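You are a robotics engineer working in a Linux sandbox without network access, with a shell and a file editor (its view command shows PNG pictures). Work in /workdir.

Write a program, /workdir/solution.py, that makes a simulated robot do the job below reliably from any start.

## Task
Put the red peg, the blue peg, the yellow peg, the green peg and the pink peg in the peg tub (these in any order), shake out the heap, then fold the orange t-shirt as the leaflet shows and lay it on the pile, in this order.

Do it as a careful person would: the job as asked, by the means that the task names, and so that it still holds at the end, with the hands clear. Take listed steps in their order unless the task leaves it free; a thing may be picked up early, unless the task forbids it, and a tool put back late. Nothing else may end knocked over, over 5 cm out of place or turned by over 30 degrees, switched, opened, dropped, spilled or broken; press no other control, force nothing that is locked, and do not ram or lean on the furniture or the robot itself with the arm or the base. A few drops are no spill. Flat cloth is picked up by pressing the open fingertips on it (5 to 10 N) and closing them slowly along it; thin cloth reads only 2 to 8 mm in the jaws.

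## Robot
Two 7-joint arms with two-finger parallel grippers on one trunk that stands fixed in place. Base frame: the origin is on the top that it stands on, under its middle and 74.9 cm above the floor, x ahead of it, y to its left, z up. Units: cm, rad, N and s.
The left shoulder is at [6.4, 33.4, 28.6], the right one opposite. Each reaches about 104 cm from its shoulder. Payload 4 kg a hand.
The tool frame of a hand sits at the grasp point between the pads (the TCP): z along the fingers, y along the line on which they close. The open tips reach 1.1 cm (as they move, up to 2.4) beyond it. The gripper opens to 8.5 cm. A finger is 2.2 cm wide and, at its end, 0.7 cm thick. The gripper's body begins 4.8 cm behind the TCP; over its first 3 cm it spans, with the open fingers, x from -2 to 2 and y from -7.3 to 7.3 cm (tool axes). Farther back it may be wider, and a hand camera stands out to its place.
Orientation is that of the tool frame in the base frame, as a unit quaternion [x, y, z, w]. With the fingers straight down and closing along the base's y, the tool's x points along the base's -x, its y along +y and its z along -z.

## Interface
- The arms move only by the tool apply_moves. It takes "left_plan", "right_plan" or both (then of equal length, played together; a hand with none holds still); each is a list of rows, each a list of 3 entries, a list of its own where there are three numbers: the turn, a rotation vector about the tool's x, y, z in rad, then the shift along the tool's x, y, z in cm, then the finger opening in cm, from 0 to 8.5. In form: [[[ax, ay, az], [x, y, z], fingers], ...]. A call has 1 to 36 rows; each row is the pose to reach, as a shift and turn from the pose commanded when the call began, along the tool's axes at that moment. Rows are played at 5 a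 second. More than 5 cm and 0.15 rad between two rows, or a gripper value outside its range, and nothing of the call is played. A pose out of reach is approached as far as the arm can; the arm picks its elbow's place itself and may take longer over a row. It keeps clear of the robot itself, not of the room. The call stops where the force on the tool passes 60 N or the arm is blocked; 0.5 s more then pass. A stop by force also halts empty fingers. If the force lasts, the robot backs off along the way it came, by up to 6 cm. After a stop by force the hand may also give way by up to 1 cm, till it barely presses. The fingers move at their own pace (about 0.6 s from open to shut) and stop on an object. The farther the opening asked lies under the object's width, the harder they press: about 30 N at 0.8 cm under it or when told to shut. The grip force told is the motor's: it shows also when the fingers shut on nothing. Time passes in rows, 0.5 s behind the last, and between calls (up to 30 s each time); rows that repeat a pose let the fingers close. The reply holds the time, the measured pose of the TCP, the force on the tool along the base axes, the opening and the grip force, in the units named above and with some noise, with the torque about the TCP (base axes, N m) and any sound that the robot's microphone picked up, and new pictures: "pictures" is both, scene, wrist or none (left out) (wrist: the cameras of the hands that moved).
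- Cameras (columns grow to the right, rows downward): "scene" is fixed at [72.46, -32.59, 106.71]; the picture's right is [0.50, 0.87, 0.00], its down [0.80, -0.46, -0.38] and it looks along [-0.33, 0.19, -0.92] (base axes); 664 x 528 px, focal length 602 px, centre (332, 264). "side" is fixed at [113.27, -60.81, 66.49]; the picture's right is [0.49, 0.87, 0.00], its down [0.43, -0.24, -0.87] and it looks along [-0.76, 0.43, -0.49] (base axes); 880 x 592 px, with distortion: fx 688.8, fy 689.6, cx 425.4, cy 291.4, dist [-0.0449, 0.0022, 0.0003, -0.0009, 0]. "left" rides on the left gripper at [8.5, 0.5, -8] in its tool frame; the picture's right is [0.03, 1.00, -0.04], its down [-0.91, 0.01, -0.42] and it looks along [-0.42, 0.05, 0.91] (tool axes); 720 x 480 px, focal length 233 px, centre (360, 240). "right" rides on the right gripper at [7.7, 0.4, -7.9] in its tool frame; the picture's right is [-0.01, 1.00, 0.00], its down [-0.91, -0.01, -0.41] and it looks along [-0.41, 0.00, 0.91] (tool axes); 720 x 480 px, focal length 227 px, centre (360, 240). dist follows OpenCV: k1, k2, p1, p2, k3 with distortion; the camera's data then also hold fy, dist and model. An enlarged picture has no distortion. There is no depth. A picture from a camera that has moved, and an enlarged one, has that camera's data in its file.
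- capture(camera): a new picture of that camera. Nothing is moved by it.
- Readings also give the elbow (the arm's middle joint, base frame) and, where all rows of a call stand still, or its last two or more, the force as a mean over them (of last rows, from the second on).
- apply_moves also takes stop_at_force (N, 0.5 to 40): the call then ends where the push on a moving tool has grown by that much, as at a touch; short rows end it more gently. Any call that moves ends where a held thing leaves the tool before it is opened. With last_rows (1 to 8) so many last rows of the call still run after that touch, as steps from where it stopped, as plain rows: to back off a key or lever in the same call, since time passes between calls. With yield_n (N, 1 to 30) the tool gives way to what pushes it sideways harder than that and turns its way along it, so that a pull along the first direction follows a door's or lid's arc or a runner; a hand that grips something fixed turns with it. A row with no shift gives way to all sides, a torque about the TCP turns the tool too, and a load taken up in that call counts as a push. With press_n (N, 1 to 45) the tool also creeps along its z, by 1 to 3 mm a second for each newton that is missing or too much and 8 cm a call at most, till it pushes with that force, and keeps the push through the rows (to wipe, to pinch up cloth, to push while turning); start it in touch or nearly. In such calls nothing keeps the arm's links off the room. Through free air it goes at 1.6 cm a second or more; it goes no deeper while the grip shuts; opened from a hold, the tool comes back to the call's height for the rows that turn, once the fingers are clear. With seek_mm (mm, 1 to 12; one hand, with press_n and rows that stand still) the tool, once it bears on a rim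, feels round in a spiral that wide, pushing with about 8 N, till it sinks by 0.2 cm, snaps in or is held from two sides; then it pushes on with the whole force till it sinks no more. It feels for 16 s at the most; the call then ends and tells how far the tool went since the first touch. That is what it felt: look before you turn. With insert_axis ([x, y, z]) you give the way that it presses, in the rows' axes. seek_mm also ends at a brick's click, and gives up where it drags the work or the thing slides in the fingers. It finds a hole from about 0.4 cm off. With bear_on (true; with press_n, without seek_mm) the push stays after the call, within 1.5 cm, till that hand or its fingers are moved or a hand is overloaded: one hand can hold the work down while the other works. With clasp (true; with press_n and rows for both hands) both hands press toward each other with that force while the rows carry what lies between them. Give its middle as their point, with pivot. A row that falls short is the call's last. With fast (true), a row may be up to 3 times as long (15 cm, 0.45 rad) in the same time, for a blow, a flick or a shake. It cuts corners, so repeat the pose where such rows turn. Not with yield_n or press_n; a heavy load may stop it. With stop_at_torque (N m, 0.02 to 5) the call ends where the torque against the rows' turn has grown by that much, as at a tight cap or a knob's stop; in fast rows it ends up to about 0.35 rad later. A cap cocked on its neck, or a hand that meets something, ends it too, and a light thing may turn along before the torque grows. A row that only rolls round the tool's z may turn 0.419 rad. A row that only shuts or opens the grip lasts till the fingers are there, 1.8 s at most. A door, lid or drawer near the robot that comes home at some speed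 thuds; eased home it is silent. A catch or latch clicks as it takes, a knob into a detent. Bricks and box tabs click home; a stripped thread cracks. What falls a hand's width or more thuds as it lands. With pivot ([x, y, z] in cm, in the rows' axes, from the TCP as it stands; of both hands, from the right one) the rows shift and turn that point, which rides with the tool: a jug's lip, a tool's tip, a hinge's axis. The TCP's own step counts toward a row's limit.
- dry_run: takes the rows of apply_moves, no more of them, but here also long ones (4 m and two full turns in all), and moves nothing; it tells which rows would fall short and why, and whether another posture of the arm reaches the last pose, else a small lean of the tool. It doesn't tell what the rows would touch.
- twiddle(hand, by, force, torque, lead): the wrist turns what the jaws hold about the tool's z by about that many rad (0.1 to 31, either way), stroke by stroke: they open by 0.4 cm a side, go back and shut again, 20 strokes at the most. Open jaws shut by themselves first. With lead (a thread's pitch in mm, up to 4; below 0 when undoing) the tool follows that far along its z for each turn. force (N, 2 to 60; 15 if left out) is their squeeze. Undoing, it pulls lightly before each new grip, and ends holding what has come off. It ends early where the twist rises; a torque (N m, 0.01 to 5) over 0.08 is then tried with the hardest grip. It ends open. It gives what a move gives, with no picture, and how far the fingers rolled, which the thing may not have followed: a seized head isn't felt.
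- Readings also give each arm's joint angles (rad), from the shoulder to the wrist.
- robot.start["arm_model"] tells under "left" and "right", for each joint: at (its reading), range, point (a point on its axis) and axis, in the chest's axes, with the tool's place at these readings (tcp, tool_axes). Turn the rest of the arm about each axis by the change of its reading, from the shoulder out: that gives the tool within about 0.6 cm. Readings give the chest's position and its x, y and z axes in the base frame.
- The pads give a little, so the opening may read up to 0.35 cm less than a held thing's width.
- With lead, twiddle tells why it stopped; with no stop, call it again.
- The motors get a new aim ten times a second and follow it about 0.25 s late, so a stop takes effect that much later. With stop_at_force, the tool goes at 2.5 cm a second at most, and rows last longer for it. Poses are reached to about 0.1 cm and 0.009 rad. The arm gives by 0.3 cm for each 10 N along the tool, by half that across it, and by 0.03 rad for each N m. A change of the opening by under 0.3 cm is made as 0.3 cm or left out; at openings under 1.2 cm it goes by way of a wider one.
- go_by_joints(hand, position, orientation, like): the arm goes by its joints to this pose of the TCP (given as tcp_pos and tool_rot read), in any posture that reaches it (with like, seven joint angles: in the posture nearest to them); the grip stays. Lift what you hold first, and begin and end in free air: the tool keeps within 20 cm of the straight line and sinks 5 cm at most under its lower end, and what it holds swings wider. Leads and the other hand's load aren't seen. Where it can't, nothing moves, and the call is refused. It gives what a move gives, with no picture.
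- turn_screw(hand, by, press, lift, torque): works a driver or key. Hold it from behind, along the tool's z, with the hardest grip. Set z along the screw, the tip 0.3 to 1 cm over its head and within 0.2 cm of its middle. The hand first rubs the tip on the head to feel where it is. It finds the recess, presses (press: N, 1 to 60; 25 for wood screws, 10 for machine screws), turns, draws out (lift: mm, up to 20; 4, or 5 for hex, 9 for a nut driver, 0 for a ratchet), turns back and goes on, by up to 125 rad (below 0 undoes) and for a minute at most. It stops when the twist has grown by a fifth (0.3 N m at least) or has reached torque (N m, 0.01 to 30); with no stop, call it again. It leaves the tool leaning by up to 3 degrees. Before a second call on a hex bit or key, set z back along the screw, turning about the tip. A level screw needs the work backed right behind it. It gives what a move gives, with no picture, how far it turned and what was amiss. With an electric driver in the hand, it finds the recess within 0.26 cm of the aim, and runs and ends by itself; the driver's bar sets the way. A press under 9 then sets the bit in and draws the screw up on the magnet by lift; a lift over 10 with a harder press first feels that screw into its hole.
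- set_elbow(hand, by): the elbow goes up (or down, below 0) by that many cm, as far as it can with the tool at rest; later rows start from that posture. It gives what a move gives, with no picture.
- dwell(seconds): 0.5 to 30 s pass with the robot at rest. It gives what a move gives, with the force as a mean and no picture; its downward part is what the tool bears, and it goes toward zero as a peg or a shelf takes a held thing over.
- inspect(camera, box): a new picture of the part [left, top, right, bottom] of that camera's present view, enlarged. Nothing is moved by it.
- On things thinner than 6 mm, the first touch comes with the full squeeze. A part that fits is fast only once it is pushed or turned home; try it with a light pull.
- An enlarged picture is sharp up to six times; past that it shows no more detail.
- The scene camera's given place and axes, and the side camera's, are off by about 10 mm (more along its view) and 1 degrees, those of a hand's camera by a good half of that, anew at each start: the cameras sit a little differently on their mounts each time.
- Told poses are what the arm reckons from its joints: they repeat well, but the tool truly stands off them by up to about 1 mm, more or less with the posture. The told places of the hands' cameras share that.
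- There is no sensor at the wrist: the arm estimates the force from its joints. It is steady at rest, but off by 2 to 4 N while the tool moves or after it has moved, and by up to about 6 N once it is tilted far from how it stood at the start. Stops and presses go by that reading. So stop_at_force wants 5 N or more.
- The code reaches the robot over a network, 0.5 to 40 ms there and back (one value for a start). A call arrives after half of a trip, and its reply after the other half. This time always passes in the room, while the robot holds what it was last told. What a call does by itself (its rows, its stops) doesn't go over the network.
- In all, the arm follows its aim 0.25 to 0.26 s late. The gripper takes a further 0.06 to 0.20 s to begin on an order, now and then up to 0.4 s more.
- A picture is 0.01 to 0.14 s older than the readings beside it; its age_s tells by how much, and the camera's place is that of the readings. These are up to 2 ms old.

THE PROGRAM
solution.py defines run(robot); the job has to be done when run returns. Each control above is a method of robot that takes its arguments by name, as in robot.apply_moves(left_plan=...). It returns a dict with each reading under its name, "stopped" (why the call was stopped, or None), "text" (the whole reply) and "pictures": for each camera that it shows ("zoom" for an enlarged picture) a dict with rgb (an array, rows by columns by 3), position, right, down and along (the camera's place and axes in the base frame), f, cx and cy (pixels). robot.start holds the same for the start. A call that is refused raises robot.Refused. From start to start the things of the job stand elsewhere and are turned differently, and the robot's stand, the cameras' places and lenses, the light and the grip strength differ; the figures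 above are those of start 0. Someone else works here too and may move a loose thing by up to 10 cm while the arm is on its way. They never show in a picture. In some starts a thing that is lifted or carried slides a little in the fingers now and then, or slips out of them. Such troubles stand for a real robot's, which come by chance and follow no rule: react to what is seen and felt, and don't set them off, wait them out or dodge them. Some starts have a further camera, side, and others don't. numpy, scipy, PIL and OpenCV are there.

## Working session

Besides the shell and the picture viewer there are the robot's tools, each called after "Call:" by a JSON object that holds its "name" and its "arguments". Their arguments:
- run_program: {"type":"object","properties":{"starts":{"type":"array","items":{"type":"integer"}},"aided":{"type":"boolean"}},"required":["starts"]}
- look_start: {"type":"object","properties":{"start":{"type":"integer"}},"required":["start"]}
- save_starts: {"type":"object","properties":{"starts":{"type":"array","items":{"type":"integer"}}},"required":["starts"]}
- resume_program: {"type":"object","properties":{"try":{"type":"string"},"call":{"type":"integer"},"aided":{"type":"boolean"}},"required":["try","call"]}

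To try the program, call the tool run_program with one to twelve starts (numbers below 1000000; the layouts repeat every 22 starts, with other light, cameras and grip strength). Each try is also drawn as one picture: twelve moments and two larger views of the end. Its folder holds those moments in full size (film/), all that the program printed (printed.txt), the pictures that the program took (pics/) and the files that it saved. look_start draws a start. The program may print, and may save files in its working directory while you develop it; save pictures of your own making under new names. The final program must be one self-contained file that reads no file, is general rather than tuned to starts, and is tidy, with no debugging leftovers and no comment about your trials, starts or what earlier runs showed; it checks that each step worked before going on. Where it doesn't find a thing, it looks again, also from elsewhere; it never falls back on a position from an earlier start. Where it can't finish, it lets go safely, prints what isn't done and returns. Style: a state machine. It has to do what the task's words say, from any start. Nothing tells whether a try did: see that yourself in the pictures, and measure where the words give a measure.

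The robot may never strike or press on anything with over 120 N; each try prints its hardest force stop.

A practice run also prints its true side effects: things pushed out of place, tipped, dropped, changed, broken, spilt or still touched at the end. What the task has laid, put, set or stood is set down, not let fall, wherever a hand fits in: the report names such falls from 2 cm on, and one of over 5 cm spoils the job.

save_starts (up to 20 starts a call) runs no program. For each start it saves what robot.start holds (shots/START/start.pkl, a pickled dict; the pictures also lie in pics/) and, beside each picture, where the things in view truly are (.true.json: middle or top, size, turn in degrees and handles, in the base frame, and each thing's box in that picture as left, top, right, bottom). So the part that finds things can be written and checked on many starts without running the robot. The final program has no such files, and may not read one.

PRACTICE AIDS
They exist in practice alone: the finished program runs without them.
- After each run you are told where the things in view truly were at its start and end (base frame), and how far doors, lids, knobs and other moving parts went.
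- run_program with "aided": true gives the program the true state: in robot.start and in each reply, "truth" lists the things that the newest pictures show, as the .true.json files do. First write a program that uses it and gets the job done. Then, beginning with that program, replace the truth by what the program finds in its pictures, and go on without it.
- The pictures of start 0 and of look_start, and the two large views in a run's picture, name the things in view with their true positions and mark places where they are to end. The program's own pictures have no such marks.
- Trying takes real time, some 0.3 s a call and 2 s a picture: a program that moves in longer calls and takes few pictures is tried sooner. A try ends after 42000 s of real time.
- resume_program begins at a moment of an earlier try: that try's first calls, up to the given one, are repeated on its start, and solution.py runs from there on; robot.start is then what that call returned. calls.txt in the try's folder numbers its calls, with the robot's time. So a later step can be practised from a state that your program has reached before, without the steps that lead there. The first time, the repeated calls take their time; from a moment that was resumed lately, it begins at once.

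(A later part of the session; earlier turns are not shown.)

```bash
cd /workdir && cat dev/src/00_head.py dev/src/10_arms.py
```

```text
"""Put the pegs in their tub, shake out the orange t-shirt, fold it and lay it on the pile.

Lengths are in cm and angles in rad, in the robot's base frame. Job, at the end of the
file, is the state machine; Arms plans and plays its moves; Room and Shirt hold what the
pictures show.
"""
import itertools
import math
from contextlib import contextmanager
from dataclasses import dataclass, replace

import cv2
import numpy as np
from scipy import ndimage
from scipy.optimize import least_squares
from scipy.spatial import cKDTree
from scipy.spatial.transform import Rotation

HANDS = ("left", "right")
SIDE = {"left": 1, "right": -1}
OTHER = {"left": "right", "right": "left"}
UP = np.array([0.0, 0.0, 1.0])
deg = math.radians


class Trouble(Exception):
    """A step did not go as planned."""


def norm(v):
    return np.linalg.norm(v, axis=-1)


def unit(v):
    v = np.asarray(v, float)
    return v / np.maximum(norm(v), 1e-9)[..., None]


def along(angle):
    return np.stack([np.cos(angle), np.sin(angle)], -1)


def angle_of(v):
    v = np.asarray(v, float)
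    return np.arctan2(v[..., 1], v[..., 0])


def across(v):
    """The level direction a quarter turn to the left of v."""
    v = np.asarray(v, float)
    return np.stack([-v[..., 1], v[..., 0]], -1)


def wrap(angle, period=2 * math.pi):
    return (angle + period / 2) % period - period / 2


def over(value, limit=0.0):
    return np.maximum(value - limit, 0.0)


def xyz(xy, z):
    xy = np.asarray(xy, float)[..., :2]
    return np.concatenate([xy, np.broadcast_to(z, xy.shape[:-1])[..., None]], -1)


@dataclass
class Frame:
    """A place on the table with a direction; local points are (ahead, to the left)."""
    origin: np.ndarray
    angle: float

    @property
    def ahead(self):
        return along(self.angle)

    @property
    def left(self):
        return across(self.ahead)

    def world(self, local):
        return self.origin + np.asarray(local, float) @ np.array([self.ahead, self.left])

    def local(self, world):
        return (np.asarray(world, float) - self.origin) @ np.array([self.ahead, self.left]).T

    def near(self, other, distance=1.5, turn=deg(5)):
        return norm(self.origin - other.origin) < distance and abs(wrap(self.angle - other.angle)) < turn

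    def corners(self, size):
        return self.world(np.array([[1, 1], [1, -1], [-1, -1], [-1, 1]]) * np.asarray(size) / 2)


# ---------------------------------------------------------------- the arms

SHOULDER = {hand: np.array([6.0, 33.0 * SIDE[hand], 28.6]) for hand in HANDS}
REST = {hand: np.array([42.0, 44.0 * SIDE[hand], 36.0]) for hand in HANDS}
UPPER_ARM, FOREARM, WRIST_TO_TCP = 42.1, 31.4, 31.0
UNDOABLE = 30.0

# The longest step and turn of a row; the last of these needs fast rows.
GENTLE, STEADY, BRISK = (2.5, 0.12), (4.2, 0.13), (9.0, 0.3)

# How far each ball of the hand and of the arm may stand off its place, as the arm picks its elbow's place itself.
SWAY = np.array([0, 0, 0, 0.5, 1.0] + [0] * 8 + [1.5, 2.5, 3.2, 3.5, 3.2, 2.5, 1.5])


def hand_balls(grip):
    """Balls (x, y, z, radius) that enclose the hand, in its tool frame; the first five lie on its axis."""
    finger, knuckle = grip / 2 + 0.4, 3.0 + grip / 4
    return np.array([(0, 0, -3, 1.5), (0, 0, -11, 4.5), (0, 0, -17, 4.2), (0, 0, -24, 4.5), (0, 0, -31, 5.2),
                     (0, finger, -1, 1.0), (0, -finger, -1, 1.0), (0, knuckle, -5.5, 2.3), (0, -knuckle, -5.5, 2.3),
                     (8.5, 0, -8.5, 2.6), (-3.9, 0, -11, 2.3), (6, 2.3, -17.5, 3), (6, -2.3, -17.5, 3)], float)


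def tip_offset(axes, grip):
    """From the TCP to the point between the fingertips that is level with their lowest edge."""
    beyond = np.sqrt(5.715 ** 2 - (np.asarray(grip) / 2 - 0.55) ** 2) - 3.27
    lower = np.abs(axes[..., 2, 1]) * (0.6 + np.asarray(grip) / 2)
    return axes[..., 2] * beyond[..., None] - axes[..., 0] * np.clip(5 * axes[..., 2:, 0], -1, 1) - lower[..., None] * UP


def tool_axes(heading, lean):
    """The camera's side faces `heading`; then the fingertips swing out from straight down by `lean`."""
    turn = Rotation.from_rotvec(xyz(-across(lean), 0.0)) * Rotation.from_rotvec(np.asarray(heading)[..., None] * UP)
    return turn.as_matrix() * [1, -1, -1]


def tool_of(poses):
    """The TCP and tool axes of poses, which are (fingertip x, y, z, heading, lean x, lean y, grip)."""
    axes = tool_axes(poses[..., 3], poses[..., 4:6])
    return poses[..., :3] - tip_offset(axes, poses[..., 6]), axes


def azimuth(hand, point):
    return angle_of(np.asarray(point)[..., :2] - SHOULDER[hand][:2])


def raised_elbow(hand, wrist):
    """The centre of the circle that the elbow can swing round, and the elbow at its highest."""
    span = np.clip(norm(wrist - SHOULDER[hand]), 12.0, UPPER_ARM + FOREARM - 0.05)[..., None]
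    line = unit(wrist - SHOULDER[hand])
    foot = (UPPER_ARM ** 2 - FOREARM ** 2 + span ** 2) / (2 * span)
    centre = SHOULDER[hand] + foot * line
    return centre, centre + np.sqrt(UPPER_ARM ** 2 - foot ** 2) * unit(UP - line * line[..., 2:])


def strain(hand, points):
    """A quick measure of how awkward places are for a hand's fingertips."""
    radius = norm(points[..., :2] - SHOULDER[hand][:2])
    upright, leaning = (np.sqrt(over(72.0 ** 2 - (points[..., 2] + 33.4 * math.cos(lean) - 28.6) ** 2))
                        + 33.4 * math.sin(lean) for lean in (deg(10), deg(60)))
    far = 2.0 * (over(radius, upright) / (leaning - upright)) ** 2 + 3.0 * over(radius, leaning - 1)
    return far + (over(28.0, radius) / 8) ** 3 + over(15.0, norm(points[..., :2] - SHOULDER[OTHER[hand]][:2]))


def pair_strain(left, right):
    """The same for both hands, with the cost of arms that come close or cross."""
    gaps = []
    for hand, own, other in (("left", left, right), ("right", right, left)):
        arm, offset = own[..., :2] - SHOULDER[hand][:2], other[..., :2] - SHOULDER[hand][:2]
        beside = -SIDE[hand] * (across(unit(arm)) * offset).sum(-1)
        gaps.append(np.where((unit(arm) * offset).sum(-1) < norm(arm), beside, norm(offset - arm)))
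    return strain("left", left) + strain("right", right) + (over(11.0, np.minimum(*gaps)) / 7) ** 2


@dataclass
class Way:
    """A point of a path for the fingertips; the planner picks how the hand is turned there."""
    at: np.ndarray
    grip: float = 0.0
    jaws: float = None          # if given, the jaws close level, along this direction
    slack: float = 0.0          # or up to this far off it
    tilt: float = deg(50)       # and the hand tilts about that line by no more than this
    cant: float = 0.0           # how far the jaws may be out of level
    pitch: float = 0.0          # the tilt about the jaws' line from which `tilt` counts
    lean: np.ndarray = None     # if given, the lean that would be best
    pile: Frame = None          # if given, the pile stands close by in this frame
    turn: float = 0.0           # how far what is held has turned since the last point
    rigid: float = 0.0          # how much it matters that the hand neither twists nor pitches against what it holds
    sees: np.ndarray = None     # if given, `at` is a place for the camera, which has to see these points


class Stances:
    """Poses of a hand, with the room they need and their cost; with `most`, only so many of the cheapest."""

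    def __init__(self, hand, poses, cost, room, most=None):
        tcp, axes = tool_of(poses)
        shoulder, wrist = SHOULDER[hand], tcp - WRIST_TO_TCP * axes[..., 2]
        elbow = raised_elbow(hand, wrist)[1]
        on_hand = hand_balls(poses[:, 6].max())
        on_arm = [wrist + f * (elbow - wrist) for f in (0.25, 0.5, 0.75, 1.0)]
        on_arm += [elbow + f * (shoulder - elbow) for f in (0.2, 0.4, 0.6)]
        balls = np.concatenate([tcp[:, None] + on_hand[:, :3] @ axes.transpose(0, 2, 1), np.stack(on_arm, 1)], 1)
        self.radii = np.array([*on_hand[:, 3], 4.6, 4.6, 4.8, 6.0, 5.0, 5.0, 5.0])
        cost = cost + self._joint_cost(shoulder, elbow, wrist, axes) + 0.5 * norm(poses[:, 4:6])
        keep = cost < cost.min() + (25 if most else np.inf)
        cost, poses, balls = cost[keep], poses[keep], balls[keep]
        bulky = self.radii > 2
        columns = np.min([np.hypot(norm(balls[:, :13, :2] - s[:2]), over(balls[:, :13, 2], 33.0)) - 2.5 * (s is not shoulder)
                          for s in SHOULDER.values()], 0) - np.where(balls[:, :13, 2] > 20, 6.0, 4.6)
        spare = room.distance(balls) - self.radii
        cost += 3.0 * over(1.5, spare)[:, bulky].sum(1) + 0.3 * over(4.0, spare[:, bulky].min(1))
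        cost += 1.2 * over(5.5, spare[:, 13:].min(1))
        cost += 6.0 * over(self.radii + 0.5, balls[..., 2] - room.table)[:, bulky].sum(1)
        cost += 3.0 * over(self.radii[:13] + 1.5, columns).sum(1)
        keep = np.argsort(cost)[:most] if most else slice(None)
        self.poses, self.cost, self.balls = poses[keep], cost[keep], balls[keep]

    @staticmethod
    def _joint_cost(shoulder, elbow, wrist, axes):
        span, forearm = norm(wrist - shoulder), unit(wrist - elbow)
        outward = unit(xyz(wrist - shoulder, 0.0))
        pitch = np.arcsin((unit(elbow - shoulder) * outward).sum(-1))
        hinge = np.cross(forearm, axes[..., 2])
        bend = np.arccos(np.clip((forearm * axes[..., 2]).sum(-1), -1, 1))
        droop = np.arcsin(np.clip((hinge * np.cross(UP, outward)).sum(-1), -1, 1))
        roll = np.arccos(np.clip(-(unit(hinge) * axes[..., 1]).sum(-1), -1, 1))
        return (12 * over(span, 72.0) + 0.05 * over(span, 62.0) + 12 * over(26.0, span) + 1.5 * over(deg(10), pitch)
                + 40 * over(bend, deg(110)) + 12 * over(deg(18), droop) + 20 * over(roll, deg(145)) + 0.04 * roll ** 2)

    def gaps_to(self, other, choice, slim):
        """The gaps to one pose of the other arm; a slim arm has nothing standing off its axis."""
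        use = np.r_[0:5, 13:20] if slim else np.arange(20)
        balls, radii = other.balls[choice, use], (other.radii + SWAY)[use]
        flat = self.balls.reshape(-1, 3)
        apart = np.sqrt(over((flat ** 2).sum(1)[:, None] + (balls ** 2).sum(1) - 2 * flat @ balls.T))
        return ((apart - radii).min(1).reshape(len(self.poses), -1) - self.radii - SWAY).min(1)

    def gaps(self, other):
        """The gaps to the other arm, pose by pose."""
        apart = norm(self.balls[:, :, None] - other.balls[:, None])
        return (apart - (self.radii + SWAY)[:, None] - other.radii - SWAY).min((1, 2))


class Arms:
    """Plans and plays the moves of both arms."""

    def __init__(self, robot, room):
        self.robot, self.room, self.now = robot, room, robot.start
        self.grip = {hand: min(8.5, self.opening(hand)) for hand in HANDS}
        self.meetings = 0
        self.mount = {}
        for hand in HANDS:
            picture = robot.start["pictures"].get(hand) or robot.capture(camera=hand)["pictures"][hand]
            tcp, axes = self.tool(hand)
            self.mount[hand] = ((picture["position"] - tcp) @ axes,
                                np.array([picture["right"], picture["down"], picture["along"]]) @ axes,
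                                np.array([picture["cx"], picture["cy"]]) / picture["f"])

    def tool(self, hand):
        return np.array(self.now[hand + "_tcp_pos"]), Rotation.from_quat(self.now[hand + "_tool_rot"]).as_matrix()

    def pose(self, hand):
        tcp, axes = self.tool(hand)
        tip = tcp + tip_offset(axes, self.grip[hand])
        lean = unit(axes[:2, 2]) * math.acos(min(1.0, -axes[2, 2]))
        upright = Rotation.from_rotvec(xyz(across(lean), 0.0)).apply(axes[:, 0])
        heading = azimuth(hand, tip) + wrap(angle_of(upright) - azimuth(hand, tip))
        return np.array([*tip, heading, *lean, self.grip[hand]])

    def tip(self, hand):
        return self.pose(hand)[:3]

    def opening(self, hand):
        return float(self.now[hand + "_opening"])

    def force(self, hand):
        return np.array(self.now[hand + "_wrist_force"])

    def call(self, control, **arguments):
        try:
            reply = getattr(self.robot, control)(**arguments)
        except self.robot.Refused as refusal:
            raise Trouble(f"{control} was refused: {refusal}") from refusal
        if "left_tcp_pos" in reply:
            self.now = reply
        return reply

    # ---- planning

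    def nearness(self, gap):
        """The cost of a gap between the arms; it grows each time that they have been in each other's way."""
        return 6.0 * over(1.2, gap) + (0.25 + 0.5 * min(self.meetings, 3)) * over(4.5, gap)

    def stances(self, hand, way):
        facing = azimuth(hand, way.at)
        if way.jaws is None:
            turn, out, side = (np.radians(a).ravel() for a in np.meshgrid(
                np.arange(-150, 151, 15), (-45, -30, -15, 0, 12, 24, 36, 48, 60, 70), (-32, -14, 0, 14, 32)))
            heading = round(facing / deg(15)) * deg(15) + turn
            lean, cost = out[:, None] * along(facing) + side[:, None] * across(along(facing)), 0 * turn
        else:
            off, flip, out, side = (a.ravel() for a in np.meshgrid(
                np.linspace(-way.slack, way.slack, 1 + 2 * math.ceil(way.slack / deg(15) - 0.01)), (-1, 0, 1),
                np.linspace(-way.tilt, way.tilt, 1 + 2 * math.ceil(way.tilt / deg(7))),
                np.linspace(-way.cant, way.cant, 1 + 2 * math.ceil(way.cant / deg(8)))))
            heading = facing + wrap(way.jaws + math.pi / 2 + off - facing, math.pi) + flip * math.pi
            lean = (way.pitch + out[:, None]) * along(heading) + side[:, None] * across(along(heading))
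            cost = 4 * off ** 2 + 99 * (np.abs(heading - facing) > deg(165))
            cost += out ** 2 + 20 * side ** 2 if way.lean is None else 0
        if way.lean is not None:
            cost += 2.5 * norm(lean - way.lean) ** 2
        if way.pile:
            axes, balls = tool_axes(heading, lean), hand_balls(way.grip)
            points = way.at + balls[:, :3] @ axes.transpose(0, 2, 1) - tip_offset(axes, way.grip)[:, None]
            outside = xyz(np.abs(way.pile.local(points[..., :2])) - np.divide(PILE, 2), points[..., 2] - way.at[2] - self.room.pile_top)
            cost += 4 * over(balls[:, 3], norm(over(outside))).sum(1)
        tips = np.tile(np.asarray(way.at, float), (len(heading), 1))
        if way.sees is not None:
            shifts = np.repeat([-24.0, -16.0, -8.0, 0.0, 10.0], len(heading))
            heading, lean = np.tile(heading, 5), np.tile(lean, (5, 1))
            tips, cost = self._viewpoints(hand, way, way.at + shifts[:, None] * xyz(along(facing), 0.0), heading, lean)
            cost += 0.1 * np.abs(shifts)
        keep = cost < cost.min() + 12
        poses = np.column_stack([tips, heading, lean, np.full(len(tips), way.grip)])
        return Stances(hand, poses[keep], cost[keep], self.room, 450)

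    def _viewpoints(self, hand, way, cameras, heading, lean):
        """The fingertips' places for these places of the camera, and the cost of what it would miss."""
        offset, camera_axes, half_field = self.mount[hand]
        axes = tool_axes(heading, lean)
        rays = unit(way.sees - cameras[:, None]) @ axes
        seen = rays @ camera_axes.T
        outside = over(np.abs(np.arctan2(seen[..., :2], seen[..., 2:])), np.arctan(half_field) - 0.05).sum(-1)
        covered = over(np.arctan2(-rays[..., 0], rays[..., 2]), math.atan2(offset[0] - 1.8, 2.5 - offset[2]))
        return cameras - axes @ offset + tip_offset(axes, way.grip), 25 * (outside + covered).max(1)

    def plan(self, ways, from_here=True):
        """The cheapest poses through each hand's ways, and the cost of the worst point and of the whole.

        For a way that is None, the hand stays as it stands now.
        """
        count = len(next(iter(ways.values())))
        stances, steps = {}, {}
        for hand in HANDS if from_here else ways:
            path = [None] * from_here + ways.get(hand, [None] * count)
            still = Stances(hand, self.pose(hand)[None], 0.0, self.room)
            still.cost[:] = 0
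            known = {key: self.stances(hand, way) if way else still for key, way in {id(way): way for way in path}.items()}
            stances[hand] = [known[id(way)] for way in path]
            steps[hand] = [self._step_cost(a.poses, b.poses, *((way.turn, way.rigid) if a is not b and way else ()))
                           for a, b, way in zip(stances[hand], stances[hand][1:], path[1:])]
        extra = {hand: [0.0] * len(stances[hand]) for hand in stances}
        chosen = {hand: self._cheapest(stances[hand], steps[hand], extra[hand]) for hand in stances}
        for slim, hand in itertools.product((True, False), HANDS) if len(stances) == 2 else ():
            extra[hand] = [self.nearness(own.gaps_to(other, choice, slim)) for own, other, choice
                           in zip(stances[hand], stances[OTHER[hand]], chosen[OTHER[hand]][0])]
            chosen[hand] = self._cheapest(stances[hand], steps[hand], extra[hand])
        worst = max((stance.cost + more)[choice] for hand in stances for stance, more, choice
                    in list(zip(stances[hand], extra[hand], chosen[hand][0]))[-count:])
        poses = {hand: np.array([s.poses[c] for s, c in zip(stances[hand], chosen[hand][0])])[-count:] for hand in ways}
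        return poses, worst, sum(total for _, total in chosen.values())

    @staticmethod
    def _step_cost(before, after, turn=0.0, rigid=0.0):
        before, after = before.astype(np.float32), after.astype(np.float32)
        twist = np.abs(after[None, :, 3] - before[:, None, 3] - np.float32(turn))
        swing = np.hypot(after[None, :, 4] - before[:, None, 4], after[None, :, 5] - before[:, None, 5])
        stiff = 1.5 if max(before[0, 6], after[0, 6]) < 2 else 0.15
        short = 1 + 20 * math.exp(-norm(after[0, :3] - before[0, :3]) / 3)
        first, second = ((poses[:, 4:6] * along(poses[:, 3])).sum(1) for poses in (before, after))
        wrench = twist + np.abs(second - first[:, None])
        return short * (stiff * twist + 0.3 * swing) + 0.2 * twist ** 2 + 0.6 * swing ** 2 + rigid * wrench

    @staticmethod
    def _cheapest(stances, steps, extra):
        total, back = stances[0].cost + extra[0], []
        for stance, step, more in zip(stances[1:], steps, extra[1:]):
            through = total[:, None].astype(np.float32) + step
            back.append(through.argmin(0))
            total = through.min(0) + stance.cost + more
        choices = [int(total.argmin())]
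        for pointers in reversed(back):
            choices.insert(0, int(pointers[choices[0]]))
        return choices, float(total.min())

    def cost(self, ways):
        return self.plan(ways, from_here=False)[2]

    def route(self, ways, then):
        """Poses through the ways from which those in `then` can follow, and the cost of the worst point.

        More points are put in where the straight way between two poses is worse than either.
        """
        more = max(map(len, then.values()), default=0)
        for _ in range(3):
            count = len(next(iter(ways.values())))
            poses, worst, _ = self.plan({hand: path + then.get(hand, path[-1:] * more) for hand, path in ways.items()})
            paths = {hand: np.vstack([self.pose(hand), *poses.get(hand, [self.pose(hand)] * count)[:count]]) for hand in HANDS}
            left, right = (Stances(hand, np.linspace(path[:-1], path[1:], 7).reshape(-1, 7), 0.0, self.room)
                           for hand, path in paths.items())
            cost = (np.maximum(left.cost, right.cost) + self.nearness(left.gaps(right))).reshape(7, count)
            excess = cost.max(0) - np.maximum(cost[0], cost[-1])
            if excess.max() < 2:
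                break
            ways = {hand: list(path) for hand, path in ways.items()}
            for k, (hand, path) in itertools.product(np.flatnonzero(excess >= 2)[::-1], ways.items()):
                way = path[k] and replace(path[k], turn=path[k].turn / 2)
                path[k:k + 1] = [way and Way(paths[hand][k:k + 2, :3].mean(0), way.grip, turn=way.turn), way]
        return {hand: paths[hand][1:] for hand in ways}, max(worst, excess.max())

    # ---- moving

    def play(self, poses, pace=STEADY, hold=0, **options):
        """Go through the poses; returns whether a touch that was asked for ended the move."""
        paths = {hand: [self.pose(hand)] for hand in poses}
        for goals in zip(*poses.values()):
            stretches = [(path[-1], goal) for path, goal in zip(paths.values(), goals)]
            landing = pace[0] > 5 and any(goal[2] < min(start[2] - 1, self.room.table + 10) for start, goal in stretches)
            rows = next((n for n in range(1, 60) if all(self._within(hand, np.linspace(*stretch, n + 1), STEADY if landing else pace)
                                                        for hand, stretch in zip(paths, stretches))), 60)
            for path, stretch in zip(paths.values(), stretches):
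                path.extend(np.linspace(*stretch, rows + 1)[1:])
        paths = {hand: np.array(path[1:] + path[-1:] * hold) for hand, path in paths.items()}
        if pace[0] > 5:
            options["fast"] = True
        done, setbacks = 0, 0
        while done < len(next(iter(paths.values()))):
            part = {hand: path[done:done + 36] for hand, path in paths.items()}
            reply = self.call("apply_moves", pictures="none", **options,
                              **{hand + "_plan": self._rows(hand, path) for hand, path in part.items()})
            self.grip.update({hand: float(path[-1, 6]) for hand, path in part.items()})
            slipped = "left the tool" in (reply["stopped"] or "")
            if reply["stopped"] and not slipped:
                if "stop_at_force" in options:
                    return True
                raise Trouble(f"a move was stopped: {reply['stopped']}")
            if "fast" in options and not slipped and self._misses(part)[-1] > 0.6:
                self.call("dwell", seconds=0.5)
            misses = self._misses(part)
            if not slipped and (misses[-1] < 1.5 or "press_n" in options):
                done += 36
                continue
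            if slipped and any(self.opening(hand) < self.grip[hand] + 0.08 for hand in part if self.grip[hand] < 2):
                raise Trouble("what was held left the fingers")
            if setbacks > 2 or not (slipped or any([self.raise_elbow(hand) for hand in part])):
                self.meetings += "other arm" in reply["text"]
                raise Trouble("a move fell short")
            done, setbacks = done + int(misses.argmin()), setbacks + 1
        return False

    def _misses(self, paths):
        """How far the hands are from each row of their paths."""
        return np.max([norm((path - self.pose(hand))[:, :6] * [1, 1, 1, 0, 5, 5]) for hand, path in paths.items()], 0)

    @staticmethod
    def _within(hand, path, pace):
        """Whether these rows keep to a pace, and ask no more of the shoulder and the elbow than they can follow."""
        tcp, axes = tool_of(path)
        turns = Rotation.from_matrix(axes[:-1].transpose(0, 2, 1) @ axes[1:]).magnitude()
        wrist = tcp - WRIST_TO_TCP * axes[..., 2]
        forearm = unit(wrist - raised_elbow(hand, wrist)[1])
        return (norm(np.diff(path[:, :3], axis=0)).max() <= pace[0] and norm(np.diff(tcp, axis=0)).max() <= pace[0] + 0.6
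                and turns.max() <= pace[1] and norm(np.diff(forearm, axis=0)).max() <= max(0.16, pace[1] - 0.14)
                and np.abs(wrap(np.diff(azimuth(hand, wrist)))).max() <= 0.24)

    def _rows(self, hand, path):
        origin, start = self.tool(hand)
        tcp, axes = tool_of(path)
        turns, shifts = Rotation.from_matrix(start.T @ axes).as_rotvec(), (tcp - origin) @ start
        return [[t.tolist(), s.tolist(), float(g)] for t, s, g in zip(turns, shifts, np.clip(path[:, 6], 0, 8.5))]

    def nudge(self, shifts, grip=None, **options):
        """Shift hands from where they are, through one offset or several, without turning them."""
        poses = {}
        for hand, offsets in shifts.items():
            poses[hand] = self.pose(hand) + np.pad(np.atleast_2d(offsets).astype(float), ((0, 0), (0, 4)))
            poses[hand][:, 6] = self.grip[hand] if grip is None else grip
        return self.play(poses, **options)

    def go(self, ways, then=None, **options):
        """Go through the ways, in poses from which the ways in `then` can follow."""
        return self.follow(*self.route(ways, then or {}), **options)

    def follow(self, poses, worst, **options):
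        if worst > UNDOABLE:
            raise Trouble("the arms can't get there")
        return self.play(poses, **options)

    def travel(self, goals, clearance, then=None):
        """Take the hands over everything to their goals, at once or in turn; a hand without one goes to its rest."""
        goals = dict(goals)
        for hand in HANDS:
            if hand not in goals and norm(self.tip(hand) - REST[hand]) > 2:
                goals[hand] = Way(REST[hand], max(self.grip[hand], 3.0))
        if not goals:
            return
        count = 1 + math.ceil(max(norm((goal.at - self.tip(hand))[:2]) for hand, goal in goals.items()) / 16)
        arcs = {hand: self._arc(hand, goal, clearance, count) for hand, goal in goals.items()}
        poses, worst = self.route(arcs, then or {})
        for first in HANDS if len(goals) == 2 and worst > 3 else ():
            ahead, behind = arcs[first], arcs[OTHER[first]]
            in_turn = self.route({first: ahead + ahead[-1:] * len(behind), OTHER[first]: [None] * len(ahead) + behind}, then or {})
            if in_turn[1] < worst - 1:
                poses, worst = in_turn
        self.follow(poses, worst, pace=BRISK)
        for hand in goals:
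            self.raise_elbow(hand)
            if abs(self.now[hand + "_joint angles"][0] + SIDE[hand] * azimuth(hand, self.tip(hand))) > 1.7:
                self.unwind(hand, self.pose(hand)[:6])

    def _arc(self, hand, goal, clearance, count):
        """Ways round the shoulder to a goal, each high enough for the stretches before and after it."""
        end = goal.at if goal.sees is None else self.stances(hand, goal).poses[0, :3]
        ends = [(azimuth(hand, p), max(20.0, norm(p[:2] - SHOULDER[hand][:2])), p[2]) for p in (self.tip(hand), end)]
        fine = np.linspace(*ends, 8 * count - 7)
        track = SHOULDER[hand][:2] + along(fine[:, 0]) * fine[:, 1:2]
        return [Way(xyz(track[k], max(fine[k, 2], self.room.highest(track[max(k - 8, 0):k + 9], 5.0) + 6.0,
                                      self.room.table + clearance)), goal.grip) for k in range(0, len(fine), 8)] + [goal]

    def rise(self, height):
        """Open both hands and take them up to at least that height, and toward the middle of their reach."""
        shifts = {}
        for hand in HANDS:
            tip = self.tip(hand)
            climb, radius = over(height, tip[2]), norm(tip[:2] - SHOULDER[hand][:2])
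            back = xyz(along(azimuth(hand, tip)), 0.0) * np.clip(48 - radius, -0.8 * climb, 0.4 * climb)
            shifts[hand] = [min(climb, 5.0) * UP + 0.1 * back, climb * UP + back]
        self.nudge(shifts, grip=4.0)

    def part(self):
        """Take each hand a little up and, where there is room, away from the other arm."""
        poses = {}
        for hand in HANDS:
            outward = SIDE[hand] * across(along(azimuth(hand, self.tip(hand))))
            choices = self.pose(hand) + [[*(step * outward), 3, 0, 0, 0, 0] for step in (6, 3, 0)]
            poses[hand] = Stances(hand, choices, np.arange(3.0), self.room, 1).poses
        self.play(poses)

    def swivel(self, hand):
        """How far the elbow has drifted from its highest place."""
        tcp, axes = self.tool(hand)
        return norm(raised_elbow(hand, tcp - WRIST_TO_TCP * axes[:, 2])[1] - self.now[hand + "_elbow"])

    def raise_elbow(self, hand):
        drifted = self.swivel(hand) > 8.5
        if drifted:
            self.call("set_elbow", hand=hand, by=20)
        return drifted

    def unwind(self, hand, pose):
        """Go by the joints to a pose high over the table, elbow up and wrist unwound."""
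        tcp, axes = tool_of(np.array([*pose, self.grip[hand]]))
        self.call("go_by_joints", hand=hand, position=tcp.tolist(), orientation=Rotation.from_matrix(axes).as_quat().tolist(),
                  like=[float(-SIDE[hand] * azimuth(hand, tcp)), 0.4, 0.0, 1.5, 0.0, 1.2, 0.0])
```

```bash
cd /workdir && cat dev/src/40_cloth.py dev/src/50_job.py
```

```text
# ---------------------------------------------------------------- handling cloth

@dataclass
class Fold:
    """A spot of the cloth, where and how high it is to be let go, and how far the open fingers then stroke on."""
    spot: Spot
    target: np.ndarray
    height: float
    stroke: float


class Cloth:
    """Pinches, lifts, shakes and lays cloth."""

    def __init__(self, arms, room):
        self.arms, self.room = arms, room

    def holds(self, hand, least=0.0):
        return self.arms.grip[hand] == 0 and self.arms.opening(hand) > max(least, 0.08)

    def check_held(self, hands):
        if not all(map(self.holds, hands)):
            raise Trouble("the cloth left the fingers")

    def finger_levels(self, spot):
        """What each open finger would come down on at a spot; the tub counts as endlessly high."""
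        corners = np.array([[spot.at + side * reach * spot.inward + edge * across(spot.inward) for edge in (-1.3, 1.3)
                             for reach in (spot.opening / 2, spot.opening / 2 + 1)] for side in (1, -1)])
        in_tub = (np.abs(self.room.tub.local(corners)) < np.add(TUB, 2) / 2).all(-1)
        return np.where(in_tub, np.inf, self.room.surface(corners)).max(1)

    def level_spot(self, spot, toward):
        """The spot, moved toward a point as far as is needed for both fingers to stand on one level."""
        for shift in np.arange(0, 4.6, 0.5):
            moved = replace(spot, at=spot.at + shift * unit(toward - spot.at))
            first, second = self.finger_levels(moved)
            if first == second < np.inf:
                return moved
        return spot

    def over_spot(self, spot, height):
        level = min(self.finger_levels(spot).max(), self.room.table + PILE_TOP)
        return Way(xyz(spot.at, level + spot.thickness + height), spot.opening, float(angle_of(spot.inward)), spot.slack)

    def pinch(self, spots, then, clearance=12.0):
        """Press the open fingertips on each spot and close them along the cloth."""
        arms = self.arms
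        presses = {hand: self.over_spot(spot, 0.15) for hand, spot in spots.items()}
        arms.travel({hand: self.over_spot(spot, 5.0) for hand, spot in spots.items()}, clearance,
                    {hand: [presses[hand]] + then[hand] for hand in spots})
        arms.go({hand: [way] for hand, way in presses.items()}, then, pace=(1.8, 0.1), hold=1)
        pressed = {hand: np.r_[spots[hand].at, max(way.at[2], arms.tip(hand)[2] - 0.3), arms.pose(hand)[3:]]
                   for hand, way in presses.items()}
        for attempt in range(3):
            shut = {}
            for hand, pose in pressed.items():
                jaws = across(along(pose[3]))
                slide = 0.3 * pose[6] * (jaws @ spots[hand].inward) * jaws
                shut[hand] = [pose + [*slide, -0.3, 0, 0, 0, -pose[6]]]
            arms.play(shut)
            pressed = {hand: pose + [*(0.7 * spots[hand].inward), -0.12, 0, 0, 0, 0.5]
                       for hand, pose in pressed.items() if not self.holds(hand, spots[hand].least * (attempt < 2))}
            if not pressed:
                return
            if attempt < 2:
                arms.play({hand: [pose + [0, 0, 2, 0, 0, 0, 0]] * 3 + [pose] * 2 for hand, pose in pressed.items()})
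        raise Trouble("the fingers closed on nothing")

    def let_go(self, hands, opening=4.0, strokes=None):
        """Open the fingers, stroke on with them to turn the pinched edge over if `strokes` tells so, and lift them."""
        arms = self.arms
        arms.nudge({hand: 0.1 * UP for hand in hands}, grip=opening)
        ends = {hand: Way(arms.tip(hand) + xyz(strokes[hand] if strokes else (0, 0), 0.0), opening, arms.pose(hand)[3] + math.pi / 2,
                          tilt=deg(63), cant=deg(56), lean=arms.pose(hand)[4:6]) for hand in hands}
        if strokes:
            arms.go({hand: [end] for hand, end in ends.items()}, pace=(1.6, 0.1))
        arms.go({hand: [replace(end, at=end.at + 7 * UP, slack=deg(15))] for hand, end in ends.items()})

    def swing(self, fold):
        """The ways of a pinched edge as it is folded over; the last one is the end of the stroke."""
        spot, target, room = fold.spot, fold.target, self.room
        start, level, landing = spot.bite, room.surface(spot.at), room.surface(target) + fold.height
        t = np.array([0.17, 0.35, 0.55, 0.78, 1.0])
        share = 0.3 * (1 - np.cos(math.pi * t)) + 0.4 * t
        arc = xyz(start + share[:, None] * (target - start),
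                  level + share * (landing - level) + (0.36 * norm(target - start) + 0.5) * np.sin(math.pi * t))
        return [Way(point, 0.0, float(angle_of(spot.inward)), min(spot.slack + deg(15), deg(90)), deg(56), deg(48), rigid=2.0)
                for point in (*arc, xyz(target + self.free_stroke(target, spot.inward, fold.stroke), landing))]

    def free_stroke(self, start, direction, most):
        """As much of a stroke as keeps the fingers off the things on the table."""
        lengths = np.arange(0, most + 0.1, 0.5)
        free = self.room.grid.at(self.room.clear, start[:2] + (lengths[:, None] + 2.0) * direction) > 2.0
        return lengths[np.logical_and.accumulate(free)].max(initial=0.0) * direction

    def folders(self, folds):
        """The cost of making these folds at once, and which hand is to make which."""
        choices = []
        for hands in itertools.permutations(HANDS, len(folds)):
            ways = {hand: [self.over_spot(fold.spot, 0.0), *self.swing(fold)[2::3]] for hand, fold in zip(hands, folds)}
            choices.append((self.arms.cost(ways), dict(zip(hands, folds))))
        return min(choices, key=lambda choice: choice[0])

    def fold(self, folds):
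        ways = {hand: self.swing(fold) for hand, fold in folds.items()}
        self.pinch({hand: fold.spot for hand, fold in folds.items()}, ways)
        self.lay(ways, 3.5, (3.2, 0.13))

    def lay(self, ways, opening, pace=STEADY):
        """Carry the cloth through all ways but the last, let go of it and stroke on to the last."""
        self.arms.go({hand: path[:-1] for hand, path in ways.items()}, {hand: path[-1:] for hand, path in ways.items()}, pace=pace)
        self.check_held(ways)
        self.let_go(ways, opening, {hand: path[-1].at - path[-2].at for hand, path in ways.items()})

    def line(self):
        """The middle of the two hands, the direction from the right to the left one, and their distance."""
        left, right = (self.arms.tip(hand) for hand in HANDS)
        return (left + right) / 2, float(angle_of(left - right)), float(norm(left - right))

    @staticmethod
    def abreast(start, *stops):
        """Both hands' ways through stops given like `line`, with the arms never crossing."""
        stops = [np.r_[middle, math.pi / 2 + wrap(angle - math.pi / 2), span] for middle, angle, span in (start, *stops)]
        ways = {hand: [] for hand in HANDS}
        for a, b in zip(stops, stops[1:]):
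            count = max(1, math.ceil(norm(b[:3] - a[:3]) / 22), math.ceil(abs(b[3] - a[3]) / deg(25)))
            for stop, hand in itertools.product(np.linspace(a, b, count + 1)[1:], HANDS):
                ways[hand].append(Way(stop[:3] + SIDE[hand] * xyz(along(stop[3]) * stop[4] / 2, 0.0), turn=(b[3] - a[3]) / count))
        return ways

    def stretch(self, widest):
        """Draw the hands apart till the cloth is taut."""
        middle, angle, span = self.line()
        if widest > span + 1:
            self.arms.go(self.abreast(self.line(), (middle, angle, widest)), pace=(1.2, 0.1), stop_at_force=6)
        self.check_held(HANDS)
        return self.line()[2] - 1.2

    def shake(self, hands, direction, size, times):
        beat = size * np.array([[*direction, -1.0], [*direction, -1.0], [0, 0, 0], [0, 0, 0]])
        self.arms.nudge({hand: np.tile(beat, (times, 1)) for hand in hands}, pace=(14.0, 0.44))
        self.check_held(hands)


class PileMover:
    """Slides the pile over the table, with its board clasped between the flat sides of the shut fingers."""

    def __init__(self, arms, room):
        self.arms, self.room, self.came_from = arms, room, None

    def ways(self, hold, frames, gap=0.0, height=0.15):
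        out, turns = unit(hold[0] - hold[1]), np.diff([frame.angle for frame in (frames[0], *frames)])
        return {hand: [Way(xyz(frame.world(point + SIDE[hand] * gap * out), self.room.table + height), 0.0,
                           frame.angle + angle_of(out) + math.pi / 2, deg(15), deg(6), deg(56), turn=turn, pile=frame,
                           lean=np.zeros(2)) for frame, turn in zip(frames, turns)]
                for hand, point in zip(HANDS, hold)}

    def above(self, hold, frame):
        return {hand: replace(path[0], tilt=deg(42)) for hand, path in self.ways(hold, [frame], 2.0, 10.5).items()}

    def plan(self, goal):
        """The cost of sliding the pile to a goal, the best hold for it and the frames on the way."""
        start, costs = self.room.pile, []
        shift, turn = goal.origin - start.origin, wrap(goal.angle - start.angle)
        frames = [Frame(start.origin + s * shift, start.angle + s * turn)
                  for s in np.linspace(0, 1, 2 + int(max(abs(turn) / deg(16), norm(shift) / 15)))]
        likely = sorted(pile_holds(), key=lambda hold: sum(pair_strain(*xyz(f.world(hold), 0.0)) for f in (start, goal)))
        with self.room.pile_at(None):
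            for hold in likely[:4]:
                first, slide, last = self.above(hold, start), self.ways(hold, frames, 1.5), self.above(hold, frames[-1])
                costs.append(self.arms.plan({hand: [first[hand], *slide[hand], last[hand]] for hand in HANDS}, False)[1])
        return min(costs), likely[np.argmin(costs)], frames

    def slide(self, goal):
        arms, room = self.arms, self.room
        _, hold, frames = self.plan(goal)
        self.came_from = room.pile
        beside, onward = self.ways(hold, frames[:1], 1.8), self.ways(hold, frames, 0.7)
        with room.pile_at(None):
            arms.travel(self.above(hold, room.pile), 16.0, {hand: beside[hand] + onward[hand] for hand in HANDS})
            arms.go({hand: beside[hand] + onward[hand][:1] for hand in HANDS}, onward, pace=GENTLE)
            poses = arms.plan(onward)[0]
            arms.nudge({hand: np.zeros((6, 3)) for hand in HANDS}, clasp=True, press_n=10)
            clasped = self.feel(hold, room.pile.angle)
            try:
                if clasped:
                    arms.play({hand: [arms.pose(hand)] * 3 + list(poses[hand][1:]) for hand in HANDS}, (2.0, 0.08), clasp=True, press_n=12)
            finally:
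                clasped = clasped and self.feel(hold, goal.angle)
            beside, above = self.ways(hold, [room.pile], 1.8), self.above(hold, room.pile)
            arms.go({hand: beside[hand] + [above[hand]] for hand in HANDS})
        if not clasped:
            raise Trouble("the hands did not hold the pile's board")

    def feel(self, hold, angle):
        """Note where the pile stands between the hands, turned to about that angle; returns whether they are on its board."""
        left, right = ((tcp + 2.0 * axes[:, 2])[:2] for tcp, axes in map(self.arms.tool, HANDS))
        angle += wrap(angle_of(left - right) - angle_of(hold[0] - hold[1]) - angle)
        self.room.pile = Frame(Frame((left + right) / 2, angle).world(-hold.mean(0)), angle)
        return abs(norm(left - right) - norm(hold[0] - hold[1])) < 1.8


# ---------------------------------------------------------------- the job

# How far ahead in its frame, and how high, the hands are while hanging cloth is laid down.
LAY_BY_HEM = ((42.5, 46), (42.5, 38), (39.5, 32), (6.5, 2.2), (1.5, 1.0))
LAY_BY_SHOULDERS = ((0, 44), (0, 36), (3, 30), (32, 2.2), (37, 1.0))
LAY_ON_PILE = ((14.2, 25), (14.2, 21), (9.7, 17.7), (-5.1, 4.2), (-8.1, 1.2), (-13.1, 1.2))
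LAY_BY_DIAGONAL = ((27, 34), (27, 24), (4, 2.5), (0, 1.5))
LAY_BY_ONE_END = ((40, 52), (40, 44), (3, 5), (0, 2))
TUB_SLOTS = ((-3.4, 0.0), (3.4, 0.0), (0.0, 0.0), (-1.7, 1.0), (1.7, 1.0))


class Job:
    """The state machine. Each state is a method that does one step, checks it and returns the next state."""

    def __init__(self, robot):
        self.room = Room()
        self.arms = Arms(robot, self.room)
        self.eyes = Eyes(self.arms)
        self.cloth = Cloth(self.arms, self.room)
        self.mover = PileMover(self.arms, self.room)
        self.undone = ["put the pegs in the tub", "shake out the heap", "fold the t-shirt", "lay it neatly on the pile"]
        self.fallback = self.survey
        self.visits = {}
        self.views = []
        self.stowed = set()
        self.pegs = self.peg = self.peg_in_hand = None
        self.shirt = self.laid = self.frame = self.layout = self.home = self.cover = self.after_pile = None
        self.widest = 0.0
        self.stands_tried = []

    def run(self):
        state = self.survey
        while state:
            try:
                state = state()
            except Trouble as trouble:
                print(f"{state.__name__}: {trouble}")
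                remedies = ((self.recover, 16), (self.give_up, 1), (self.stop, 3))
                state = next((remedy for remedy, most in remedies if self.again(remedy.__name__, most)), None)
        if self.undone:
            print("Not done: " + "; ".join(self.undone))

    def again(self, what, most):
        """Count an attempt at something; false once there have been more than `most`."""
        self.visits[what] = self.visits.get(what, 0) + 1
        return self.visits[what] <= most

    def done(self, *steps):
        self.undone = [step for step in self.undone if step not in steps]

    # ---- getting out of trouble

    def recover(self):
        self.clear_hands()
        return self.fallback

    def give_up(self):
        self.fallback = self.after_pile = self.stop
        self.clear_hands()
        return self.return_pile

    def stop(self):
        self.fallback = self.stop
        self.clear_hands()

    def clear_hands(self):
        """Set down whatever is held, open the fingers and take both hands to their rests."""
        arms, room = self.arms, self.room
        full = [hand for hand in HANDS if arms.grip[hand] < 2 and arms.opening(hand) > arms.grip[hand] + 0.08
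                and arms.tip(hand)[2] > room.highest(arms.tip(hand), 1.0) + 2.5]
        if full and self.again("set down", 2):
            tips = np.array([arms.tip(hand) for hand in full])
            shifts = room.grid.xy[::2, ::2].reshape(-1, 2) - tips[:, :2].mean(0)
            cost = norm(shifts) + sum(5 * strain(hand, tip + xyz(shifts, 0.0))
                                      + 9 * over(10.0, room.grid.at(np.minimum(room.clear, room.inland), tip[:2] + shifts))
                                      for hand, tip in zip(full, tips))
            places = tips[:, :2] + shifts[np.argmin(cost)]
            arms.go({hand: [Way(xyz(place, z), arms.grip[hand]) for z in (max(tips[:, 2].max(), room.table + 8), room.table + 7)]
                     for hand, place in zip(full, places)})
            arms.nudge({hand: (room.surface(place) + 0.6 - arms.tip(hand)[2]) * UP for hand, place in zip(full, places)},
                       pace=(0.5, 0.1), stop_at_force=7)
        self.visits["set down"] = 0
        arms.nudge({hand: 0.3 * UP for hand in HANDS}, grip=2.8)
        if self.again("go to rest", 3):
            if any(norm(arms.tip(hand) - REST[hand]) > 2 for hand in HANDS) and self.visits["go to rest"] != 2:
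                arms.part()
            arms.travel({}, 16.0)
        else:
            for hand in sorted(HANDS, key=lambda h: SIDE[h] * arms.tip(h)[1]):
                arms.unwind(hand, [*REST[hand], azimuth(hand, REST[hand]), 0, 0])
        self.visits["go to rest"] = 0

    # ---- looking

    def look(self, points, height, clearance=14.0):
        """A view of places on the table from about that far above them."""
        points = xyz(points, self.room.table)
        way = Way((points.min(0) + points.max(0)) / 2 + height * UP, 4.0, sees=points)
        hand = min(HANDS, key=lambda h: self.arms.cost({h: [way]}) + 0.005 * norm(self.arms.tip(h) - way.at))
        self.arms.travel({hand: way}, clearance)
        return self.eyes.take(hand)

    def survey(self):
        arms = self.arms
        if not self.again("survey", 3):
            return self.stop
        arms.rise(41.0)
        shift = 7.0 * (self.visits["survey"] - 1)
        for k, (x, y, z, heading, tilt) in enumerate(((48, 25, 48, 0, 40), (40, 22, 46, 90, 22), (44, 24, 35, -50, 14))):
            poses = {hand: [x + shift, SIDE[hand] * (y + shift), z, SIDE[hand] * deg(heading),
                            *(deg(tilt) * along(SIDE[hand] * deg(heading)))] for hand in HANDS}
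            if k == 0:
                for hand in sorted(HANDS, key=lambda h: SIDE[h] * arms.tip(h)[1]):
                    arms.unwind(hand, poses[hand])
            else:
                arms.play({hand: [np.array([*pose, 4.0])] for hand, pose in poses.items()}, BRISK, hold=1)
            self.views += [self.eyes.take(hand) for hand in HANDS]
        self.eyes.calibrate(self.views)
        return self.touch_table if self.room.survey(self.views) else self.survey

    def touch_table(self):
        """Feel for the table's height at a bare place."""
        arms, room = self.arms, self.room
        bare = room.grid.depth(room.bare & (room.clear > 0))
        places = xyz(room.grid.xy[bare > 5], 0.0)
        costs = {hand: strain(hand, places) + 0.03 * norm(places[:, :2] - room.heap) + 0.3 * over(11.0, bare[bare > 5])
                 for hand in HANDS}
        ways = {hand: Way(places[np.argmin(costs[hand])] + 2.5 * UP, 0.0, 0.0, deg(90), tilt=0.0) for hand in HANDS}
        hand = min(HANDS, key=lambda h: arms.cost({h: [ways[h]]}))
        arms.travel({hand: ways[hand]}, 16.0)
        if not arms.nudge({hand: -5.5 * UP}, pace=(0.25, 0.1), stop_at_force=6):
            raise Trouble("the table was not felt")
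        room.table = arms.tip(hand)[2] + 0.13
        arms.nudge({hand: 4 * UP})
        return self.study_pile

    def study_pile(self):
        room = self.room
        self.fallback = self.study_pile
        if not self.again("study pile", 3):
            return self.survey
        self.views.append(self.look(room.pile.corners((34, 30)), 24.0 + 8 * self.visits["study pile"], 16.0))
        self.eyes.calibrate(self.views)
        aimed, found = room.pile, find_pile(self.views[-1], room)
        room.pile = found or aimed
        room.update()
        return self.choose_peg if found and norm(found.origin - aimed.origin) < 7 else self.study_pile

    # ---- pegs

    def choose_peg(self):
        """See which pegs are still outside the tub and pick the next one."""
        room = self.room
        self.fallback = self.choose_peg
        doubts = self.visits.get("look for pegs", 0)
        view = self.look(room.board.corners((36, 30)) + 8 * min(doubts, 1) * along(2.0 * doubts), 38.0 + 4 * doubts, 16.0)
        tub = find_tub(view, room)
        room.tub = tub or room.tub
        room.board = find_board(view, room)
        room.update()
        self.pegs = {colour: peg for colour, peg in find_pegs(view, room, Grid(room.board, (76, 66), 0.2)).items()
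                     if colour not in self.stowed or abs(peg.length - PEG_LENGTH) < 1 and self.visits[colour] < 3}
        self.stowed -= set(self.pegs)
        if not (tub and (self.pegs or len(self.stowed) == len(PEG_COLOURS))) and self.again("look for pegs", 4):
            return self.choose_peg
        if tub and self.pegs and self.again("peg", 16):
            self.peg = min(self.pegs.values(), key=lambda p: (self.visits.get(p.colour, 0), norm(p.frame.origin - tub.origin)))
            return self.take_peg
        if len(self.stowed) < len(PEG_COLOURS):
            return self.stop
        self.done("put the pegs in the tub")
        return self.plan_layout

    def take_peg(self):
        """Look at the peg from close above till the hand is well placed, and pick it up."""
        arms, peg = self.arms, self.peg
        self.again(peg.colour, 0)
        others = [other for other in self.pegs.values() if other is not peg]

        def way(height):
            shift, opening, level = peg_grip(peg, others, self.room)
            return Way(xyz(peg.frame.world((shift, 0)), level + height), opening, peg.frame.angle + math.pi / 2,
                       deg(10), deg(42), deg(16))

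        hand = min(HANDS, key=lambda h: arms.cost({h: [way(9.0), way(0.5)]}) + 4 * self.visits.get((peg.colour, h), 0))
        self.again((peg.colour, hand), 0)
        for _ in range(3):
            arms.travel({hand: way(9.0)}, 14.0, {hand: [way(0.5)]})
            aimed, peg = peg, find_pegs(self.eyes.take(hand), self.room, Grid(peg.frame, (30, 30), 0.1)).get(peg.colour)
            if not peg:
                return self.choose_peg
            off = np.abs(aimed.frame.local(peg.frame.origin))
            if off[1] < 0.8 and off[0] < 0.8 + abs(PEG_LENGTH - peg.length) / 2:
                peg = peg if peg.length > PEG_LENGTH - 0.8 else aimed
                break
        arms.go({hand: [way(3.0)]}, {hand: [way(0.5)]})
        touched = arms.go({hand: [way(0.5)]}, pace=GENTLE, stop_at_force=8)
        arms.nudge({hand: (0.3 if touched else -0.1) * UP}, grip=0.6)
        if not 0.8 < arms.opening(hand) < 2.6:
            arms.nudge({hand: [0.3 * UP, 0.3 * UP, 8 * UP]}, grip=4.0)
            return self.choose_peg
        pose = arms.pose(hand)
        self.peg_in_hand = (peg.frame.origin - pose[:2]) @ along(pose[3]), pose[4:6] @ along(pose[3])
        arms.go({hand: [replace(way(8.0), grip=0.6)]})
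        return self.stow_peg

    def stow_peg(self):
        """Lower the peg, as level as it lay, into the next free slot of the tub."""
        arms, room = self.arms, self.room
        hand = min(HANDS, key=arms.grip.get)
        (slot, layer), (ahead, pitch) = TUB_SLOTS[min(len(self.stowed), 4)], self.peg_in_hand
        kept = float(np.clip(pitch, -deg(28), deg(28)))

        def way(height, offset=0.0):
            return Way(xyz(room.tub.world((slot, 0)) - offset, room.table + height), 0.6, room.tub.angle,
                       pitch=kept, tilt=0.0, cant=deg(16))

        for _ in range(3):
            arms.travel({hand: way(12.0)}, 9.0, {hand: [way(TUB_FLOOR + 1)]})
            tub = find_tub(self.eyes.take(hand), room)
            if not tub or norm(tub.origin - room.tub.origin) < 1.5:
                break
            room.tub = tub
            room.update()
        if arms.opening(hand) < 0.8:
            raise Trouble("the peg left the fingers")
        offset = ahead * along(arms.pose(hand)[3])
        lowest = way(TUB_FLOOR + 0.5 + max(layer, PEG_LENGTH / 2 * math.sin(abs(pitch - kept))), offset)
        arms.go({hand: [way(TUB_TOP + 1.5, offset)]}, {hand: [lowest]})
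        arms.go({hand: [lowest]}, pace=(0.4, 0.1), stop_at_force=7)
        arms.nudge({hand: 0.1 * UP}, grip=2.7)
        arms.go({hand: [replace(way(8.0, offset), grip=2.7)]})
        self.stowed.add(self.peg.colour)
        return self.choose_peg
```

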